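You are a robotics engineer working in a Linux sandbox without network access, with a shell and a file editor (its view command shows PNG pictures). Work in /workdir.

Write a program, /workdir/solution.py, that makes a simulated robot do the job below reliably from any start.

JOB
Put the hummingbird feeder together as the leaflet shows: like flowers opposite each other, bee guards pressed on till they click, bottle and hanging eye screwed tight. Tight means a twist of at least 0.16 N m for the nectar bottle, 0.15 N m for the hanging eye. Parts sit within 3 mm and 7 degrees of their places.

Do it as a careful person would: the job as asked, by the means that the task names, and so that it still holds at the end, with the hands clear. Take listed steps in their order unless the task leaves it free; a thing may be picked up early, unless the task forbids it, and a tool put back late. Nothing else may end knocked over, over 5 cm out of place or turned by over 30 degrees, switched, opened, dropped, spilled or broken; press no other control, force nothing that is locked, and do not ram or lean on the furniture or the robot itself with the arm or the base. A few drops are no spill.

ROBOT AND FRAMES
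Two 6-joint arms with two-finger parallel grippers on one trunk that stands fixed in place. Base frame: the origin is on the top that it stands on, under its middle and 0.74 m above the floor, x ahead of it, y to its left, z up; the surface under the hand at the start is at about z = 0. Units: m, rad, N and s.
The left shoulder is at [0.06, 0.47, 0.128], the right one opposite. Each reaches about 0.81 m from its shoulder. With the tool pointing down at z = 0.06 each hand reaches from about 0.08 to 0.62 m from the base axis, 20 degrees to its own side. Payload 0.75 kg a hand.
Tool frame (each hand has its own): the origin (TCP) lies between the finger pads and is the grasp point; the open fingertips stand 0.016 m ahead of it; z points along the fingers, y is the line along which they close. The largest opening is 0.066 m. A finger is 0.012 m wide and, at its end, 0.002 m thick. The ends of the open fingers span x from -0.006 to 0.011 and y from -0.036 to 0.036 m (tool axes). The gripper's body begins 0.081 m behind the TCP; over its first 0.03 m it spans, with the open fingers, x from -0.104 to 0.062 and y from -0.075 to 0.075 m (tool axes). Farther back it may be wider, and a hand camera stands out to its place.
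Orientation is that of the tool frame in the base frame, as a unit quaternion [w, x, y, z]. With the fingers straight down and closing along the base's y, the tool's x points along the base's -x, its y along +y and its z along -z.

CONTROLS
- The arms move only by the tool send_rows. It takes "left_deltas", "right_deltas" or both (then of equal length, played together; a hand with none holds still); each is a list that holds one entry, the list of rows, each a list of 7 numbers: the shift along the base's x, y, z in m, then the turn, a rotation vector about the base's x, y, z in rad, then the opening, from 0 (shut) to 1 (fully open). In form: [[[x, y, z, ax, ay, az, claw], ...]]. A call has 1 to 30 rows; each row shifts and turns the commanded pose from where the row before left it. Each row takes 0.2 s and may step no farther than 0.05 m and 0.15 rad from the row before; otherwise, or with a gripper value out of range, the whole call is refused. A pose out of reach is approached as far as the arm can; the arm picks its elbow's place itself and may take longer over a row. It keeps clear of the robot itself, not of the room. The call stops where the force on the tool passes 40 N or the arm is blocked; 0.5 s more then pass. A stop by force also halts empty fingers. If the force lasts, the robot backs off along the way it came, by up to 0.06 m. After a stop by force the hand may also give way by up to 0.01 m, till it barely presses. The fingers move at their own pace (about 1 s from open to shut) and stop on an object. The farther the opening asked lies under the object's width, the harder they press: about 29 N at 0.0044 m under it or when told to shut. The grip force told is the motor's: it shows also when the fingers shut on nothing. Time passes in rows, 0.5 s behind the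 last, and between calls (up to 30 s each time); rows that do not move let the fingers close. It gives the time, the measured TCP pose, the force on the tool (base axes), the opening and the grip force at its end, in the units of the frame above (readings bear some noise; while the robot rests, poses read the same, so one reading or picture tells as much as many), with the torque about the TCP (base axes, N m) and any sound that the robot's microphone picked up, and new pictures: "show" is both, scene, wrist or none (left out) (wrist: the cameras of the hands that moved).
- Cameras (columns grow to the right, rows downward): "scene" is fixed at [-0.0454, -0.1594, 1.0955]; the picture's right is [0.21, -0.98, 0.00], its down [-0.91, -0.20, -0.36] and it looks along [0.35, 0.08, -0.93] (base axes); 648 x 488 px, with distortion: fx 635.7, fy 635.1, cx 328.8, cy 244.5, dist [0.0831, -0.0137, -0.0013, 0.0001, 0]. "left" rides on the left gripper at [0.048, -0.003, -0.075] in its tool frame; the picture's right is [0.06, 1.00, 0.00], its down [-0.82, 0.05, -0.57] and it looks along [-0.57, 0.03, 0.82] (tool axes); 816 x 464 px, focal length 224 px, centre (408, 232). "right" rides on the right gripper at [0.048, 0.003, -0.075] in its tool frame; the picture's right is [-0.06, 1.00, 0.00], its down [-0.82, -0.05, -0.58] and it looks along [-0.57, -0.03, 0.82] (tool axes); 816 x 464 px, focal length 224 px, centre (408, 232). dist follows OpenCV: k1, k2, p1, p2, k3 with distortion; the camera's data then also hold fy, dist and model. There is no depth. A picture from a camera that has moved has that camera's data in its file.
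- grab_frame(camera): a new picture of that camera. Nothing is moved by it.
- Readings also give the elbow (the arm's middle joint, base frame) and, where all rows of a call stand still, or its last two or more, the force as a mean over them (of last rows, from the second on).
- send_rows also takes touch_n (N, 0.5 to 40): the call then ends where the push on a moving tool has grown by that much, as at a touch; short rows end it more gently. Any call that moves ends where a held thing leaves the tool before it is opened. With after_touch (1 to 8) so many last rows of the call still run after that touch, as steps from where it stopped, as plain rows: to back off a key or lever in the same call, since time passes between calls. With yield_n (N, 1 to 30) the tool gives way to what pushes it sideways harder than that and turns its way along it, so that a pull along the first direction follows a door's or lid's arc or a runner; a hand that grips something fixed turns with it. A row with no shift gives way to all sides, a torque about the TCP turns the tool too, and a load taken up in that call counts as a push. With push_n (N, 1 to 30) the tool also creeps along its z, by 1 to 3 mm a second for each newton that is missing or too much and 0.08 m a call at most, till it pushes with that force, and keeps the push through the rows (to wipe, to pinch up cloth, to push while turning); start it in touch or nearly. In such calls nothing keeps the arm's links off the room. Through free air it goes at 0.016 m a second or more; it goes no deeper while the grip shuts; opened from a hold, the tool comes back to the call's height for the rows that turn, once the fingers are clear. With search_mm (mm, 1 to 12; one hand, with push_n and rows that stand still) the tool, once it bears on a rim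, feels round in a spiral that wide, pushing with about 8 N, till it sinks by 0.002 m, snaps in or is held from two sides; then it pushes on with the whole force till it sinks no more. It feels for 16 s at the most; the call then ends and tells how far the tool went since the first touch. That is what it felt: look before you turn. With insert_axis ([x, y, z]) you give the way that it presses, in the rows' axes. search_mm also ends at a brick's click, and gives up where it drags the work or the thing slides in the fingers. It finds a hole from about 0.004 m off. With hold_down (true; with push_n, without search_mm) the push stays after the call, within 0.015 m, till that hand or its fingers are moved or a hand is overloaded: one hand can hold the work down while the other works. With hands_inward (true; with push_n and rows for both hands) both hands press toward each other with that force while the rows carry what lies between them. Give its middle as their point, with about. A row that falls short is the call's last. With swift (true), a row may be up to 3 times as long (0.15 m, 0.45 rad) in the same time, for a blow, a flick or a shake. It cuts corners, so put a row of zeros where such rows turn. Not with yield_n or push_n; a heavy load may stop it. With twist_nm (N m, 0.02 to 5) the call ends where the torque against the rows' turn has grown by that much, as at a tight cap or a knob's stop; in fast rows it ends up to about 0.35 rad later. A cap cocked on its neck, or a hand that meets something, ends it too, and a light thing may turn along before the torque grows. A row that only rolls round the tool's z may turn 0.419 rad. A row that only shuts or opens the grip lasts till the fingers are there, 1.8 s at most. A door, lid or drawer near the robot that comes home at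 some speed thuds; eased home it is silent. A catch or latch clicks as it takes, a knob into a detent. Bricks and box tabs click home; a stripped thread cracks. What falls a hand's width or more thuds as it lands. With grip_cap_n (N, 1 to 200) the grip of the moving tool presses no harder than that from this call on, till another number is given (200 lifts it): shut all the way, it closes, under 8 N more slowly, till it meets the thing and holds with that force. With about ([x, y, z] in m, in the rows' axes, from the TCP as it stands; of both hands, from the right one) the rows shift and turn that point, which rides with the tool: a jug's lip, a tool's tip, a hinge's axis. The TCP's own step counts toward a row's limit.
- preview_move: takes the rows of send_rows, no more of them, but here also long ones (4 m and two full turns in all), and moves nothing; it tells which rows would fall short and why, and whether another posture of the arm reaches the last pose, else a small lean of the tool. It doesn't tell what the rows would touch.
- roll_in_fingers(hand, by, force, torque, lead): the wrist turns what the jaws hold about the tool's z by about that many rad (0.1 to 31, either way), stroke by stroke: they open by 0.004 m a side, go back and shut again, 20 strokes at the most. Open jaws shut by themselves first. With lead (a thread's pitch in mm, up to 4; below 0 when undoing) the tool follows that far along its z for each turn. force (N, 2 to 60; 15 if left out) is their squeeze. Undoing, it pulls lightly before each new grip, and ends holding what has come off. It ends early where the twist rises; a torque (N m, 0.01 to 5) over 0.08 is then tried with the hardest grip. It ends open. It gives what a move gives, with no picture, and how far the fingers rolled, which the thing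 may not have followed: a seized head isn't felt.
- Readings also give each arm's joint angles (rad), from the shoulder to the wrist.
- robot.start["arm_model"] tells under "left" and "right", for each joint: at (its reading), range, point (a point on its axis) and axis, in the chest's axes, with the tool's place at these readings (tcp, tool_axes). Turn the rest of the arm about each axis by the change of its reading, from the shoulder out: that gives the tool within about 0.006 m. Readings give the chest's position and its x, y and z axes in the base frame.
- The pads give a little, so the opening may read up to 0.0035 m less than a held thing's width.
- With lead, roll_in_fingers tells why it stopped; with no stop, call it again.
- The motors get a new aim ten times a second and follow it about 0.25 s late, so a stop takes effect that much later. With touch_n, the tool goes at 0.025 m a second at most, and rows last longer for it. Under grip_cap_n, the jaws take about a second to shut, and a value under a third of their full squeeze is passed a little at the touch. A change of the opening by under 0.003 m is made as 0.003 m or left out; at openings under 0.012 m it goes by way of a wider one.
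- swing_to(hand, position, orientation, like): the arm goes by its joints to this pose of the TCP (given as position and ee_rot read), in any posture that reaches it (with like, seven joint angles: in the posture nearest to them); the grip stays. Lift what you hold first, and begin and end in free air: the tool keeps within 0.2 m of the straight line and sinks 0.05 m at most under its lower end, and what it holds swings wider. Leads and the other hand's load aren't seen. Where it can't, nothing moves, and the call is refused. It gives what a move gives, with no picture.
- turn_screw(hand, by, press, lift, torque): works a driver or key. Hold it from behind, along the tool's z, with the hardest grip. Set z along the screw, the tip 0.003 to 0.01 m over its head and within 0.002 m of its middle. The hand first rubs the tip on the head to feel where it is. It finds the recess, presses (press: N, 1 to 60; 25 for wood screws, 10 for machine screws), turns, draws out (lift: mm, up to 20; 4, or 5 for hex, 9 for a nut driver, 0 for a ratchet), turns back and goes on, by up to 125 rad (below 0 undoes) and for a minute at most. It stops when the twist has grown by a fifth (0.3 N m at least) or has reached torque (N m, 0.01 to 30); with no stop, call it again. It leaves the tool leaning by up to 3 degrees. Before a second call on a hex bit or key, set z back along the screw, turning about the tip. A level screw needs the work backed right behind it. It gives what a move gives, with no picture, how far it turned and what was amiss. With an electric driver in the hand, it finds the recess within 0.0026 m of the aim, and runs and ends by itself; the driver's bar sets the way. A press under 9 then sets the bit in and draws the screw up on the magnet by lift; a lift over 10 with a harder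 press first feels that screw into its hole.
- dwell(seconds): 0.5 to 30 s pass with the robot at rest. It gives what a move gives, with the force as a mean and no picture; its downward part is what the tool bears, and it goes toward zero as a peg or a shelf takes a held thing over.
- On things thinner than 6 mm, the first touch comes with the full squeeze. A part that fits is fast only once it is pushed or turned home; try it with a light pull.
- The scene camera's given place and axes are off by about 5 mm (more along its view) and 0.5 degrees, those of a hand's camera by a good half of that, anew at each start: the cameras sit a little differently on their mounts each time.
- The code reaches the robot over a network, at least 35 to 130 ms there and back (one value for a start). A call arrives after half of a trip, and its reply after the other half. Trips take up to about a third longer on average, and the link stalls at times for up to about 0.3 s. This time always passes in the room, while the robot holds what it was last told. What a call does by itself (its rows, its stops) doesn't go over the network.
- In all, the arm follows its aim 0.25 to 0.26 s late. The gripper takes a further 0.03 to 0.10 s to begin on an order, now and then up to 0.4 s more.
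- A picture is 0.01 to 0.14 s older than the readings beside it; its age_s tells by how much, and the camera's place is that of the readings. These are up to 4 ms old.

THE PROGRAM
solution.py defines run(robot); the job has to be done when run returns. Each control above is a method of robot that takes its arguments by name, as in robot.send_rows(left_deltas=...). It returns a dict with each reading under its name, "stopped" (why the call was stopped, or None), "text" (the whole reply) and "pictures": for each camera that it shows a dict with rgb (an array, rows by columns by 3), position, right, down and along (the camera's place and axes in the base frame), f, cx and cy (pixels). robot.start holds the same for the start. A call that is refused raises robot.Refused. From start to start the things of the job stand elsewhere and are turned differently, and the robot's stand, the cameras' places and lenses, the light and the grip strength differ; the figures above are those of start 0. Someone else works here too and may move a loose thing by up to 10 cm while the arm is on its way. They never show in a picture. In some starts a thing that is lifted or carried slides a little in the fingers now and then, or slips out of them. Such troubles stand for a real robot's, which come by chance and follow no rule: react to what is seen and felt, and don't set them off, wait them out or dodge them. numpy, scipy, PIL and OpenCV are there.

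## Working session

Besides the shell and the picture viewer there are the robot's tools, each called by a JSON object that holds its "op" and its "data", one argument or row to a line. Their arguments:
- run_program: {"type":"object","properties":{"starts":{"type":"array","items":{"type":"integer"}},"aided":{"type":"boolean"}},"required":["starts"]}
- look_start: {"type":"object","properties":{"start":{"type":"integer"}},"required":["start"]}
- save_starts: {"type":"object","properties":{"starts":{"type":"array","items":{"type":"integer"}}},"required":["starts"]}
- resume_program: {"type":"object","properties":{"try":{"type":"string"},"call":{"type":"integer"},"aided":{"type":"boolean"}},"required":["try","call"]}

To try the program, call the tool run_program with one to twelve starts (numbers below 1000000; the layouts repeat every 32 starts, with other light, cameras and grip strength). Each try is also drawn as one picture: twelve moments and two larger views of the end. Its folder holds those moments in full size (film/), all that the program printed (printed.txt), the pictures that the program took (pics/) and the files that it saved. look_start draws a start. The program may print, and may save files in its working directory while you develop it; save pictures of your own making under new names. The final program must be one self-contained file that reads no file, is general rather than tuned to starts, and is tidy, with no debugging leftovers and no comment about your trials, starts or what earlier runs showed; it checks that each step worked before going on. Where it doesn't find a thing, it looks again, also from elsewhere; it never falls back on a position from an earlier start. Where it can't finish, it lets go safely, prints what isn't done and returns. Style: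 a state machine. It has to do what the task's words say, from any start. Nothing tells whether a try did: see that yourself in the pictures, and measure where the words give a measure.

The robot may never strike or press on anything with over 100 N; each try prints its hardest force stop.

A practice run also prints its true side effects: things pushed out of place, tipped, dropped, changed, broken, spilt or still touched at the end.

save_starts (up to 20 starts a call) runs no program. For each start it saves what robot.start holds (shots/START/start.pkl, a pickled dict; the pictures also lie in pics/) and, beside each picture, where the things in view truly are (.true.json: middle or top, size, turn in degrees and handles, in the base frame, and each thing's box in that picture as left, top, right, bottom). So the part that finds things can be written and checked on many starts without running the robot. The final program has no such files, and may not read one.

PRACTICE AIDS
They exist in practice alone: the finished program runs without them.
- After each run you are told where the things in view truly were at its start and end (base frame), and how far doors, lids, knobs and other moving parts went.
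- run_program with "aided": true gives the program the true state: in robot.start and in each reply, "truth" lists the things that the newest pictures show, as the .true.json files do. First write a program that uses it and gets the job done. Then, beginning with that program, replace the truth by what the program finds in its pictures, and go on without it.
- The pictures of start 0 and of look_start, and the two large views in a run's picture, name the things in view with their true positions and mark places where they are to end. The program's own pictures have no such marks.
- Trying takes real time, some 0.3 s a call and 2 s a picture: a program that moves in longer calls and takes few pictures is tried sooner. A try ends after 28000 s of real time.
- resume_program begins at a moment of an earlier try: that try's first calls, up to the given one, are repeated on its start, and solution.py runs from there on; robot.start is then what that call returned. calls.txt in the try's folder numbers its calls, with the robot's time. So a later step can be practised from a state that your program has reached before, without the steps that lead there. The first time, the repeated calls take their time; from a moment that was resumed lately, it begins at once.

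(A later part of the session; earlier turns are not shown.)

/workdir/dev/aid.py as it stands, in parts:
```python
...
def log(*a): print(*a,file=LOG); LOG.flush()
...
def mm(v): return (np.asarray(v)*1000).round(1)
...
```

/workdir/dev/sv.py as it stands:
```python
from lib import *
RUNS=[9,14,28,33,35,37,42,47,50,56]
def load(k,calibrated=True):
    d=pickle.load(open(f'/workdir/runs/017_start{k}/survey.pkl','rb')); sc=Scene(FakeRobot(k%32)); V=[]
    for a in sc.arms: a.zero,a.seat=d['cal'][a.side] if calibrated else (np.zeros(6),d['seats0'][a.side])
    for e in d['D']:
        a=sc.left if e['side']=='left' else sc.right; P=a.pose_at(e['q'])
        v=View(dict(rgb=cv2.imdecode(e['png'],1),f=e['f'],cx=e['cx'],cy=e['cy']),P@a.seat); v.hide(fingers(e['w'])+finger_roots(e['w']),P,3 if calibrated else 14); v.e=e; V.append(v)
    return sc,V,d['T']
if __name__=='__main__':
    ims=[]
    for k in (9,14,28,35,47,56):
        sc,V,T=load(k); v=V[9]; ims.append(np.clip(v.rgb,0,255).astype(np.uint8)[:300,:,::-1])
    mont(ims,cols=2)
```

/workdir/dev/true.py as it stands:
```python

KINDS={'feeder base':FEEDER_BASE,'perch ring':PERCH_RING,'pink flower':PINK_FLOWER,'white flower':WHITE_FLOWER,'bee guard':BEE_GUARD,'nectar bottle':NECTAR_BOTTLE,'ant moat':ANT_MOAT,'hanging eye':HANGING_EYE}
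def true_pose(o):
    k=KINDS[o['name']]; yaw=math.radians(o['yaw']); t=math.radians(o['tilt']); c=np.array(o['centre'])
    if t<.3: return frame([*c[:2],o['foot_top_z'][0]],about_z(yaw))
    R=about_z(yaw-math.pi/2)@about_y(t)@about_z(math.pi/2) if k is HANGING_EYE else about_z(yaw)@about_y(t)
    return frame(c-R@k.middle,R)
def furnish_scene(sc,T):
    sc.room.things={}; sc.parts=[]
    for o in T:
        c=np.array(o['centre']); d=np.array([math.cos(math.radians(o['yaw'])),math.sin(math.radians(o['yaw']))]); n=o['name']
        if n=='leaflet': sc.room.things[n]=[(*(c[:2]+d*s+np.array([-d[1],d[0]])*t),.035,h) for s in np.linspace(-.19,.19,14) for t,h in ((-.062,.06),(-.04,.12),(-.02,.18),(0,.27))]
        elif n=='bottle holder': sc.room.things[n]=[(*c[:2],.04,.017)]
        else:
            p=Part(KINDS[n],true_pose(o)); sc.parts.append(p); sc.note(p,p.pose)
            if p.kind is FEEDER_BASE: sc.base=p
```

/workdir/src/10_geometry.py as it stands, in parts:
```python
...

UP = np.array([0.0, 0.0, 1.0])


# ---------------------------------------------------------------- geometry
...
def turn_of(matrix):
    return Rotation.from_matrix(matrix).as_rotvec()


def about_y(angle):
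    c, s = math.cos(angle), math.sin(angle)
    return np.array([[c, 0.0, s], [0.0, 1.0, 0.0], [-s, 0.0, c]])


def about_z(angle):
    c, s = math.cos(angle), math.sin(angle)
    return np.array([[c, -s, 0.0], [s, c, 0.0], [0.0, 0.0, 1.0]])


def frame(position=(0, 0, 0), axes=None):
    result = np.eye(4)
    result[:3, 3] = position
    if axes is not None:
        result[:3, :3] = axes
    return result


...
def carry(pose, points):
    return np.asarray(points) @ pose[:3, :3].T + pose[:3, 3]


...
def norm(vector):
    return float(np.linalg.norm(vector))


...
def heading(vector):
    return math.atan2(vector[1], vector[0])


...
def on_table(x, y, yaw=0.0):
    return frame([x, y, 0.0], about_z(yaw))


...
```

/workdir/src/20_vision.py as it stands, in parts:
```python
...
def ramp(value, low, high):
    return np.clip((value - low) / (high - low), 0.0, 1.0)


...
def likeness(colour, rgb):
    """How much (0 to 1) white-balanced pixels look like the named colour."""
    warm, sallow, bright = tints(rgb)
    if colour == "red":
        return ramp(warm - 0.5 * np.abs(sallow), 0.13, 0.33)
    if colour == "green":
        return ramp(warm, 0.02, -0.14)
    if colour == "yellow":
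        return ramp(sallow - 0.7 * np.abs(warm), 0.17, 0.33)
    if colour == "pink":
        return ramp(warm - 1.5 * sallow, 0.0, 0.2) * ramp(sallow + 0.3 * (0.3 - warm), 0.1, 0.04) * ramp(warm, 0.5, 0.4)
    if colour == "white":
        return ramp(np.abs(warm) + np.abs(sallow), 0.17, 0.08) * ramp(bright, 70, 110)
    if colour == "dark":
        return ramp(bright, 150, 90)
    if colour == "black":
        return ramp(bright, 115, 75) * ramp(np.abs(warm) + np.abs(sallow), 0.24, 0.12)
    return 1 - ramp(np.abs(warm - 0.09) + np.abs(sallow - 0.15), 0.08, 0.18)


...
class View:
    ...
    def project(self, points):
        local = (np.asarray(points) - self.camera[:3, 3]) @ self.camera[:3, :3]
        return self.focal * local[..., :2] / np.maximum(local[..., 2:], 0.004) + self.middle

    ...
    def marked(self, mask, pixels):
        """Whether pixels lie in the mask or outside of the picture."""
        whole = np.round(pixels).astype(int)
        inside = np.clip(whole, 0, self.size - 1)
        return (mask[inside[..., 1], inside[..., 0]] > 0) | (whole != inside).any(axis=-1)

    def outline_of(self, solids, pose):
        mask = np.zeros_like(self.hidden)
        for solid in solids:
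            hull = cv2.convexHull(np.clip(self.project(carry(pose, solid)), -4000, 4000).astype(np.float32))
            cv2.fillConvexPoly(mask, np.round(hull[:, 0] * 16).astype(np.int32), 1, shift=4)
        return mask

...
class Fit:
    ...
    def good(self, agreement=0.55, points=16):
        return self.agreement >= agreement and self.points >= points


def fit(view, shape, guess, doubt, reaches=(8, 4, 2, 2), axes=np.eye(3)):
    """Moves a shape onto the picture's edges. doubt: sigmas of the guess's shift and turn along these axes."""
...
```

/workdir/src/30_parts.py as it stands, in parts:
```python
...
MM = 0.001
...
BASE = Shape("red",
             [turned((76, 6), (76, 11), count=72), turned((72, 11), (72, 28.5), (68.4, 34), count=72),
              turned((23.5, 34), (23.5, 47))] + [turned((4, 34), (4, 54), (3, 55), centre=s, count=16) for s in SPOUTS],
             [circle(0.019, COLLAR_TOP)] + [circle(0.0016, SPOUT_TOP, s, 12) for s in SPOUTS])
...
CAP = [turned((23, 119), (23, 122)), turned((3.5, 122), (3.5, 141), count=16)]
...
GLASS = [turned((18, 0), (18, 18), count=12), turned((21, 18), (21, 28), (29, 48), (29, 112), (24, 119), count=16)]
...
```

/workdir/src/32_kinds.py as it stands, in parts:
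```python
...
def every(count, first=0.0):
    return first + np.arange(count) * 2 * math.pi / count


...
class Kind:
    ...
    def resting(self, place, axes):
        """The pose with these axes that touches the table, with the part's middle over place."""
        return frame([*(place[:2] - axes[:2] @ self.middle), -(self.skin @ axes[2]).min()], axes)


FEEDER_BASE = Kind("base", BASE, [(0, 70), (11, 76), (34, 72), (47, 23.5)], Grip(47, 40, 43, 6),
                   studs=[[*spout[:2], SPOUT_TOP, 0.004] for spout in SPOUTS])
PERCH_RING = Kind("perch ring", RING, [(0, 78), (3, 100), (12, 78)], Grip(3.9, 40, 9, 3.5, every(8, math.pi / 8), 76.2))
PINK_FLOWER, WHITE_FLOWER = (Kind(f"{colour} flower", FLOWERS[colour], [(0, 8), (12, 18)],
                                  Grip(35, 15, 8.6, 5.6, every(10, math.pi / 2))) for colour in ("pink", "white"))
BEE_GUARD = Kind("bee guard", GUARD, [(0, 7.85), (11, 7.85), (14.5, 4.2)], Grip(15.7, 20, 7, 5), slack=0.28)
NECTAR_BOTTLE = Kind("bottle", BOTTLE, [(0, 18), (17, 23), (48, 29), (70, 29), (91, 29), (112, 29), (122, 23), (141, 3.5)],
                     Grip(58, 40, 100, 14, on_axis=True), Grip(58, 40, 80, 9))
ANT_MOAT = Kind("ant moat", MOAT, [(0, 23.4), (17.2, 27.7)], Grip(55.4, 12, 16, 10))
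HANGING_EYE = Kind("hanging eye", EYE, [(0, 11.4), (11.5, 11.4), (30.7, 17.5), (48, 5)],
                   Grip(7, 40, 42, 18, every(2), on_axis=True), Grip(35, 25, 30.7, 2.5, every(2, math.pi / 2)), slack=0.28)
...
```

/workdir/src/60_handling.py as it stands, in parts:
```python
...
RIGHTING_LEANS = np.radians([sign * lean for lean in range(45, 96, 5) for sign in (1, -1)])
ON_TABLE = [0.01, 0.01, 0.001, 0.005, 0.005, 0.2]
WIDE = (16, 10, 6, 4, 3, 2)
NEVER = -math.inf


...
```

View /workdir/tmp/a.png

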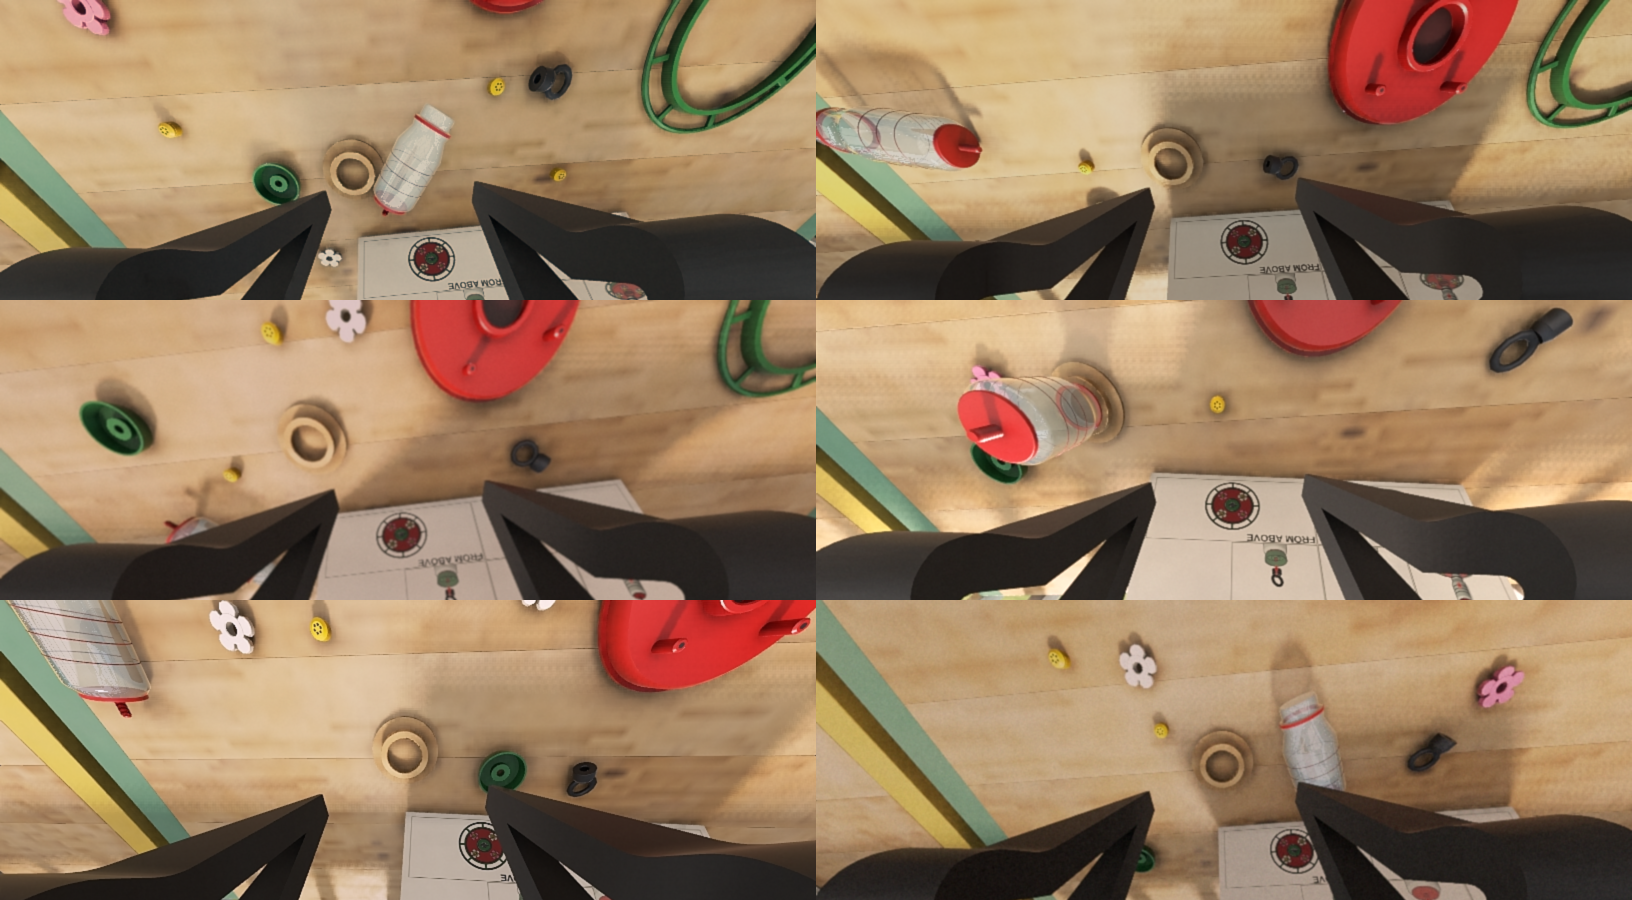

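```bash
cd /workdir; cat > src/45_finding.py <<'E'


# ------------------------------------------------------------------ finding

TABLE_X, TABLE_Y = (-0.07, 0.68), (-0.57, 0.57)
ON_TABLE = [0.01, 0.01, 0.001, 0.005, 0.005, 0.2]
WIDE = (16, 10, 6, 4, 3, 2)


def table_grid(step, z):
    return np.stack(np.meshgrid(np.arange(*TABLE_X, step), np.arange(*TABLE_Y, step), [z], indexing="ij"), -1)[:, :, 0]


def spread(points, count):
    """So many of the points, as far apart as may be."""
    chosen, apart = [0], np.linalg.norm(points - points[0], axis=1)
    while len(chosen) < min(count, len(points)):
        chosen.append(int(np.argmax(apart)))
        apart = np.minimum(apart, np.linalg.norm(points - points[chosen[-1]], axis=1))
    return chosen


class Pattern:
    """Points that show a part's colour when it rests in one way, and points around it that do not."""

    def __init__(self, kind, axes, yaws, step, colour=None, solids=None):
        self.kind, self.yaws, self.step, self.colour = kind, yaws, step * MM, colour or kind.shape.colour
        self.pose = kind.resting(np.zeros(2), axes)
        solids = [carry(self.pose, solid) for solid in solids or kind.shape.solids]
        inside = np.vstack([solid.mean(axis=0) * (1 - share) + solid * share for solid in solids for share in (0.45, 0.8)])
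        self.inside = inside[spread(inside, 40)]
        plan = np.zeros((300, 300), np.uint8)
        for solid in solids:
            cv2.fillConvexPoly(plan, cv2.convexHull(np.round(solid[:, 1::-1] / MM + 150).astype(np.int32)), 1)
        away = cv2.distanceTransform(1 - plan, cv2.DIST_L2, 5) - 4 - 0.25 * np.ptp(inside[:, 2]) / MM
        around = (np.argwhere((away > 0) & (away < 2)) - 150) * MM
        self.around = np.c_[around, np.full(len(around), inside[:, 2].mean())][spread(around, 32)]

    def proposals(self, view, count=5):
        """The poses at which the picture best matches the pattern."""
        like = likeness(self.colour, view.rgb)
        anchor = self.inside[np.argmin(np.linalg.norm(self.inside - self.inside.mean(axis=0), axis=1))]
        cells = table_grid(self.step, anchor[2]).reshape(-1, 3)
        values, seen = view.read(like, cells)
        cells = cells[seen & (values > 0.4)]
        cells = cells[::1 + len(cells) * len(self.yaws) // 40000]
        if not len(cells):
            return []
        places = np.array([cells - about_z(yaw) @ anchor for yaw in self.yaws])
        scores = 0.0
        for sign, points in ((1, self.inside), (-1, self.around)):
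            values, seen = view.read(like, places[:, :, None] + np.array([points @ about_z(yaw).T for yaw in self.yaws])[:, None])
            scores = scores + sign * np.sum(values * seen, axis=-1) / (seen.sum(axis=-1) + 1.0) - 9.0 * (seen.mean(axis=-1) < 0.4)
        poses = []
        while len(poses) < count and scores.max() > 0.35:
            k, cell = np.unravel_index(np.argmax(scores), scores.shape)
            poses.append(on_table(*places[k, cell, :2], self.yaws[k]) @ self.pose)
            scores[np.linalg.norm(places - places[k, cell], axis=-1) < 1.5 * self.kind.radius] = 0
        return poses


UPRIGHT, LYING = np.eye(3), about_y(math.pi / 2)
PATTERNS = [Pattern(FEEDER_BASE, UPRIGHT, [0.0], 5, solids=BASE.solids[:2]),
            Pattern(PERCH_RING, UPRIGHT, every(32), 4),
            Pattern(NECTAR_BOTTLE, LYING, every(24) / 2, 6, "white", GLASS[1:]),
            Pattern(NECTAR_BOTTLE, UPRIGHT, [0.0], 3, solids=CAP[:1]),
            Pattern(ANT_MOAT, UPRIGHT, [0.0], 3),
            Pattern(PINK_FLOWER, UPRIGHT, every(5) / 5, 2),
            Pattern(WHITE_FLOWER, UPRIGHT, every(5) / 5, 2),
            Pattern(BEE_GUARD, UPRIGHT, [0.0], 2),
            Pattern(HANGING_EYE, about_y(math.radians(104)) @ about_z(math.pi / 2), every(24), 2),
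            Pattern(HANGING_EYE, UPRIGHT, every(12) / 2, 2)]


def fit_resting(view, kind, guess):
    """Fits a part that rests on the table: its place and heading."""
    found = fit(view, kind.shape, guess, ON_TABLE, WIDE)
    spin = turn_of(found.pose[:3, :3] @ guess[:3, :3].T)[2]
    found.pose = frame([*found.pose[:2, 3], guess[2, 3]], about_z(spin) @ guess[:3, :3])
    return found


def sightings(view, kind):
    """Good fits of this kind of part in a picture."""
    result = []
    for pattern in PATTERNS:
        for pose in pattern.proposals(view) if pattern.kind is kind else ():
            guesses = [pose]
            if pattern.colour != kind.shape.colour:
                guesses.append(kind.resting(carry(pose, kind.middle), about_z(math.pi) @ pose[:3, :3]))
            result.append(max((fit_resting(view, kind, guess) for guess in guesses), key=lambda found: found.agreement))
    return [found for found in result if found.good(0.3, 14)]


def mosaic(views, z, feature):
    """A feature of the pictures, seen from above at this height and averaged over them, and where any saw it."""
    grid = table_grid(2 * MM, z)
    readings = [view.read(feature(view.rgb), grid) for view in views]
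    count = sum(seen.astype(float) for _, seen in readings)
    return grid, sum(values * seen for values, seen in readings) / np.maximum(count, 1), count > 0


def find_leaflet(views):
    """The middle of the leaflet's foot, with its x pointing behind it."""
    grid, white, seen = mosaic(views, 0.0, lambda rgb: likeness("white", rgb))
    evidence, best = (white - 0.4) * seen, (NEVER, None)
    cells = np.stack(np.mgrid[-50:51, -135:136], axis=-1) * 2 * MM
    for yaw in np.radians(np.arange(-12, 13, 2)):
        behind, aside = np.moveaxis(cells @ about_z(yaw)[:2, :2], -1, 0)
        kernel = np.where((behind > 0) & (np.abs(aside) < 0.21), 1.0, -1.0) * (np.abs(behind) < 0.03) * (np.abs(aside) < 0.26)
        score = cv2.filter2D(evidence, -1, kernel, borderType=cv2.BORDER_CONSTANT)
        cell = np.unravel_index(np.argmax(score), score.shape)
        best = max(best, (score[cell], on_table(*grid[cell][:2], yaw)), key=lambda option: option[0])
    return best[1]


def find_holder(views):
    """The bottle holder shows as a light ring of the table's colour with shade inside and outside of it."""
    grid, light, seen = mosaic(views, 0.017, lambda rgb: np.log(rgb.max(axis=-1) + 15) * likeness("wood", rgb))

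    def at(radius, angle):
        return np.roll(light, np.round(-radius / 2 * about_z(angle)[:2, 0]).astype(int), axis=(0, 1))

    ridge = [np.clip(at(23, angle) - np.maximum(at(16, angle), at(30, angle)), -0.15, 0.15) for angle in every(32)]
    score = np.mean(ridge, axis=0) * seen
    return grid[np.unravel_index(np.argmax(score), score.shape)][:2], score.max()
E
python3 - <<'E'
p='/workdir/src/20_vision.py'; s=open(p).read()
s=s.replace('''    return 1 - ramp(np.abs(warm - 0.09) + np.abs(sallow - 0.15), 0.08, 0.18)''','''    return ramp(np.abs(warm - 0.09) + np.abs(sallow - 0.15), 0.2, 0.12)''')
s=s.replace('''    def outline_of(''','''    def read(self, image, points):
        """An image's values at these points, and whether each is in plain and steep enough view."""
        pixels = self.project(points)
        whole = np.clip(np.round(pixels).astype(int), 0, self.size - 1)
        offset = points - self.camera[:3, 3]
        steep = (np.hypot(offset[..., 0], offset[..., 1]) < -1.5 * offset[..., 2]) & (offset @ self.camera[:3, 2] > 0.02)
        return image[whole[..., 1], whole[..., 0]], steep & ~self.marked(self.hidden, pixels)

    def outline_of(''')
open(p,'w').write(s)
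p='/workdir/src/60_handling.py'; s=open(p).read()
s=s.replace("ON_TABLE = [0.01, 0.01, 0.001, 0.005, 0.005, 0.2]\nWIDE = (16, 10, 6, 4, 3, 2)\nNEVER = -math.inf\n","")
open(p,'w').write(s)
p='/workdir/src/10_geometry.py'; s=open(p).read()
s=s.replace("UP = np.array([0.0, 0.0, 1.0])\n","UP = np.array([0.0, 0.0, 1.0])\nNEVER = -math.inf\n")
open(p,'w').write(s)
E
cd dev; cat > d1.py <<'E'
from sv import *
import time
for k in RUNS:
    sc,V,T=load(k); V=V[:12]; t=time.time(); L=find_leaflet(V); H,hs=find_holder(V)
    l=[o for o in T if o['name']=='leaflet'][0]; h=[o for o in T if o['name']=='bottle holder'][0]
    print(k,'leaflet',mm(L[:2,3]-l['centre'][:2]) if 0 else ((L[:2,3]-l['centre'][:2])*1000).round(),round(np.degrees(heading(L[:3,0]))-l['yaw']-90),'holder',((H-h['centre'][:2])*1000).round(),round(hs,3),'%.1fs'%(time.time()-t))
    for name,kind in KINDS.items():
        t=time.time(); O=[np.array(o['centre'][:2]) for o in T if o['name']==name]; hit=[[] for o in O]; bad=[]
        for i,v in enumerate(V):
            for f in sightings(v,kind):
                c=carry(f.pose,kind.middle); d=[norm(c[:2]-o) for o in O]; j=int(np.argmin(d))
                if d[j]<.012: hit[j].append(f.agreement)
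                else: bad.append('%d:%.2f/%d(%.2f,%.2f%s)'%(i,f.agreement,f.points,c[0],c[1],'u' if f.pose[2,2]>.9 else ''))
        if k in RUNS[:2] or bad or min(len(x) for x in hit)<2 or min(max(x) for x in hit)<.75: print('   ',name,' '.join('%d:%.2f'%(len(x),max(x,default=0)) for x in hit),'| false',len(bad),' '.join(sorted(bad,key=lambda s:s.split(':')[1])[::-1][:3]),'%.1fs'%(time.time()-t))
E
python3 d1.py
```

```text
9 leaflet [-88.  -8.] 0 holder [1. 0.] 0.107 1.6s
    feeder base 6:0.91 | false 0  0.6s
    perch ring 7:0.89 | false 0  2.4s
    pink flower 3:0.98 4:0.97 | false 10 11:0.41/59(0.22,0.01u) 5:0.40/58(0.22,-0.05u) 2:0.37/62(0.22,-0.06u) 1.1s
    white flower 5:0.88 4:1.00 | false 10 10:0.47/32(0.55,-0.07u) 4:0.44/25(0.43,-0.15u) 8:0.42/19(0.46,-0.14u) 2.8s
    bee guard 6:1.00 8:1.00 4:1.00 2:1.00 | false 0  0.9s
    nectar bottle 3:0.72 | false 2 9:0.34/32(0.54,-0.03) 4:0.33/54(0.54,0.04) 3.0s
    ant moat 5:0.99 | false 0  0.9s
    hanging eye 13:0.95 | false 30 11:0.78/23(-0.06,0.02) 11:0.71/24(-0.04,0.01) 7:0.69/16(0.57,-0.07) 9.1s
14 leaflet [-91.   0.] 2 holder [7. 4.] 0.083 1.4s
    feeder base 7:0.93 | false 0  0.6s
    perch ring 5:0.81 | false 0  1.9s
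    pink flower 2:0.96 4:0.99 | false 12 7:0.55/22(0.56,-0.08u) 2:0.49/35(0.34,0.04u) 10:0.39/36(0.35,0.09u) 1.6s
    white flower 5:0.98 6:0.96 | false 7 8:0.63/19(0.39,-0.50u) 8:0.62/34(0.52,-0.30u) 6:0.50/20(0.40,-0.44u) 3.3s
    bee guard 4:0.95 4:0.83 1:1.00 3:0.93 | false 0  0.7s
    nectar bottle 3:0.73 | false 2 9:0.45/131(0.40,-0.47) 3:0.32/44(0.54,0.03) 2.8s
    ant moat 4:0.93 | false 0  0.6s
    hanging eye 9:0.94 | false 30 11:0.77/39(-0.06,0.02u) 5:0.64/22(-0.07,0.33u) 3:0.59/54(0.59,0.09u) 9.0s
28 leaflet [-91.  -2.] 1 holder [3. 2.] 0.132 1.3s
    pink flower 1:0.96 4:0.96 | false 16 8:0.43/54(0.29,-0.01u) 8:0.43/37(0.57,-0.11u) 3:0.43/30(0.52,-0.17u) 1.7s
    white flower 6:0.98 3:0.93 | false 13 1:0.57/30(0.31,0.56u) 10:0.48/25(0.61,-0.13u) 11:0.44/18(-0.05,-0.00u) 4.3s
    bee guard 2:1.00 2:1.00 1:0.87 4:1.00 | false 0  0.6s
    nectar bottle 1:0.55 | false 3 3:0.48/21(0.51,-0.10) 7:0.35/34(0.51,-0.20) 8:0.30/60(0.42,-0.17u) 3.8s
    ant moat 4:1.00 | false 4 1:0.71/17(0.66,0.53u) 0:0.36/42(0.20,0.53u) 5:0.31/61(0.23,0.33u) 0.8s
    hanging eye 7:0.85 | false 31 11:0.95/21(-0.07,0.02) 5:0.76/25(-0.06,-0.03) 9:0.67/43(0.29,-0.02u) 9.3s
33 leaflet [-95.  -5.] 0 holder [ 1. -2.] 0.127 1.3s
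    pink flower 4:0.89 4:0.92 | false 13 10:0.44/39(0.33,0.01u) 3:0.38/37(0.56,0.09u) 8:0.36/59(0.34,0.03u) 1.7s
    white flower 5:1.00 3:1.00 | false 7 7:0.47/17(0.54,-0.09u) 6:0.39/46(0.18,-0.36u) 8:0.35/26(0.54,-0.12u) 2.7s
    nectar bottle 1:0.31 | false 1 9:0.41/29(0.52,-0.07) 2.2s
    ant moat 4:1.00 | false 1 6:0.67/21(0.13,-0.58u) 0.7s
    hanging eye 8:0.87 | false 19 11:0.82/22(-0.07,0.02) 11:0.75/16(-0.05,0.01) 11:0.71/14(-0.07,0.01u) 8.8s
35 leaflet [-94.   8.] 1 holder [112.  -3.] 0.059 1.4s
    pink flower 4:1.00 2:0.96 | false 9 3:0.47/17(0.61,-0.02u) 8:0.43/37(0.45,-0.31u) 8:0.38/65(0.27,-0.01u) 2.1s
    white flower 2:1.00 3:1.00 | false 16 0:0.71/17(0.66,0.35u) 4:0.70/23(0.48,-0.11u) 11:0.64/14(-0.03,-0.01u) 4.2s
    bee guard 1:0.93 1:0.93 2:0.82 4:1.00 | false 0  0.7s
    nectar bottle 3:0.48 | false 6 3:0.67/15(0.51,-0.17) 10:0.47/36(0.47,-0.06) 10:0.42/43(0.54,-0.07) 3.6s
    ant moat 3:1.00 | false 3 3:0.73/26(0.67,-0.05u) 5:0.33/33(0.09,0.10u) 10:0.32/25(0.15,0.25u) 0.9s
    hanging eye 8:0.89 | false 17 11:0.65/20(-0.05,0.01) 1:0.65/17(0.57,0.00) 8:0.52/50(0.36,0.14) 9.0s
37 leaflet [-93.  -3.] -1 holder [ 1. -2.] 0.125 1.5s
    pink flower 3:0.95 4:0.98 | false 9 2:0.46/48(0.32,0.05u) 2:0.42/36(0.58,0.12u) 9:0.42/33(0.61,-0.05u) 1.4s
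    white flower 6:1.00 4:1.00 | false 8 7:0.50/16(0.55,-0.03u) 2:0.47/32(0.63,0.10u) 9:0.39/57(0.31,-0.11u) 3.5s
    ant moat 4:1.00 | false 2 6:0.38/37(0.18,-0.54u) 9:0.36/44(0.31,-0.53u) 0.8s
    hanging eye 5:0.90 | false 15 3:0.76/29(0.45,0.03u) 4:0.55/56(0.32,0.07u) 2:0.54/54(0.14,0.51) 8.4s
42 leaflet [-91.  -4.] 0 holder [3. 2.] 0.136 1.5s
    pink flower 2:0.88 6:0.97 | false 9 7:0.47/17(0.57,0.01u) 3:0.41/37(0.56,0.18u) 10:0.38/39(0.34,0.05u) 1.7s
    white flower 3:0.95 1:0.96 | false 9 8:0.55/20(0.19,0.06u) 1:0.47/17(0.54,0.15u) 8:0.42/26(0.19,0.02u) 3.5s
    nectar bottle 3:0.65 | false 4 1:0.68/19(0.58,0.02) 8:0.47/59(0.21,-0.01) 4:0.45/62(0.53,0.12) 3.1s
    ant moat 5:0.98 | false 1 2:0.32/22(0.32,0.39u) 0.9s
    hanging eye 5:0.86 | false 20 5:0.62/29(-0.06,-0.02) 11:0.54/50(-0.06,0.02) 8:0.52/60(0.14,-0.51) 9.1s
47 leaflet [-93.   4.] 1 holder [ 1. -2.] 0.132 1.4s
    pink flower 3:0.89 5:1.00 | false 5 7:0.59/17(0.56,-0.01u) 2:0.55/47(0.31,0.08u) 9:0.43/35(0.60,-0.01u) 1.5s
    white flower 7:1.00 4:0.96 | false 11 7:0.67/15(0.54,-0.13u) 1:0.45/40(0.54,-0.03u) 7:0.41/39(0.54,0.03u) 3.6s
    bee guard 7:1.00 9:0.97 4:1.00 1:1.00 | false 1 6:0.41/17(0.12,-0.57u) 0.8s
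    nectar bottle 3:0.99 | false 4 9:0.45/53(0.32,-0.44) 9:0.40/70(0.48,-0.06u) 4:0.35/78(0.54,0.11) 2.8s
    ant moat 4:1.00 | false 5 5:0.38/37(0.25,0.28u) 7:0.38/16(0.62,-0.53u) 10:0.33/42(0.33,0.26u) 1.0s
    hanging eye 6:1.00 | false 28 11:0.79/28(-0.07,0.01) 2:0.59/39(0.13,0.51) 11:0.57/37(-0.05,0.00) 9.1s
50 leaflet [-95.   0.] 0 holder [-1.  0.] 0.134 1.3s
    pink flower 2:0.73 4:0.95 | false 11 1:0.51/35(0.35,-0.00u) 2:0.40/55(0.30,-0.01u) 5:0.38/76(0.30,-0.00u) 1.5s
    white flower 6:1.00 3:1.00 | false 9 7:0.44/18(0.66,-0.52u) 10:0.41/46(0.11,-0.14u) 1:0.38/26(0.65,0.23u) 3.6s
    bee guard 2:1.00 6:0.95 8:1.00 4:1.00 | false 1 9:0.35/17(0.36,-0.56u) 0.8s
    nectar bottle 1:0.49 | false 0  3.1s
    ant moat 7:0.92 | false 1 9:0.31/49(0.33,-0.53u) 0.8s
    hanging eye 7:0.89 | false 21 5:0.85/20(-0.06,-0.02) 3:0.74/39(0.29,0.01u) 3:0.68/25(0.28,0.00) 8.3s
56 leaflet [-93.  -8.] 1 holder [-1. -4.] 0.148 1.4s
    pink flower 6:0.98 2:0.98 | false 6 2:0.55/20(0.17,0.03u) 2:0.43/75(0.21,0.01u) 5:0.34/56(0.21,0.02u) 1.2s
    white flower 5:1.00 5:1.00 | false 7 2:0.75/20(0.40,-0.05u) 11:0.42/19(-0.03,-0.02u) 7:0.35/65(0.48,0.03u) 2.9s
    bee guard 1:1.00 3:1.00 6:1.00 3:0.93 | false 0  0.8s
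    nectar bottle 2:0.86 | false 1 9:0.41/69(0.49,-0.07u) 2.2s
    ant moat 5:1.00 | false 1 7:0.41/17(0.64,-0.53u) 0.6s
    hanging eye 5:0.84 | false 20 11:0.82/17(-0.05,0.00) 11:0.74/23(-0.05,0.01) 2:0.63/30(0.15,0.49) 7.7s
```

```bash
cd /workdir && ls && wc -l src/*.py dev/*.py && cat dev/build.sh
```

```text
dev
pics
runs
shots
solution.py
src
start0
tmp
    90 src/10_geometry.py
   199 src/20_vision.py
    60 src/30_parts.py
    75 src/32_kinds.py
    35 src/35_room.py
   261 src/40_arm.py
   126 src/45_finding.py
    62 src/50_calibration.py
    45 src/55_scene.py
   153 src/60_handling.py
    93 dev/aid.py
    28 dev/ba.py
    79 dev/ba2.py
    11 dev/c1.py
    14 dev/d1.py
    27 dev/e1.py
    36 dev/e10.py
    64 dev/e11.py
    22 dev/e12.py
    43 dev/e2.py
    30 dev/e3.py
    19 dev/e4.py
    23 dev/e5.py
     3 dev/e6.py
    14 dev/e7.py
    51 dev/e8.py
    66 dev/e9.py
    22 dev/g1.py
    18 dev/g2.py
    30 dev/g3.py
    39 dev/g4.py
    33 dev/g5.py
    39 dev/g6.py
    12 dev/k1.py
    57 dev/lib.py
    14 dev/mont.py
    15 dev/p1.py
    14 dev/sv.py
    16 dev/t.py
    16 dev/true.py
    15 dev/v1.py
    61 dev/xlib.py
  2130 total
#!/bin/bash
cd /workdir; cat src/[0-8]*.py dev/true.py dev/aid.py dev/$1.py > solution.py; python3 -c "import ast;ast.parse(open('solution.py').read())"
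```

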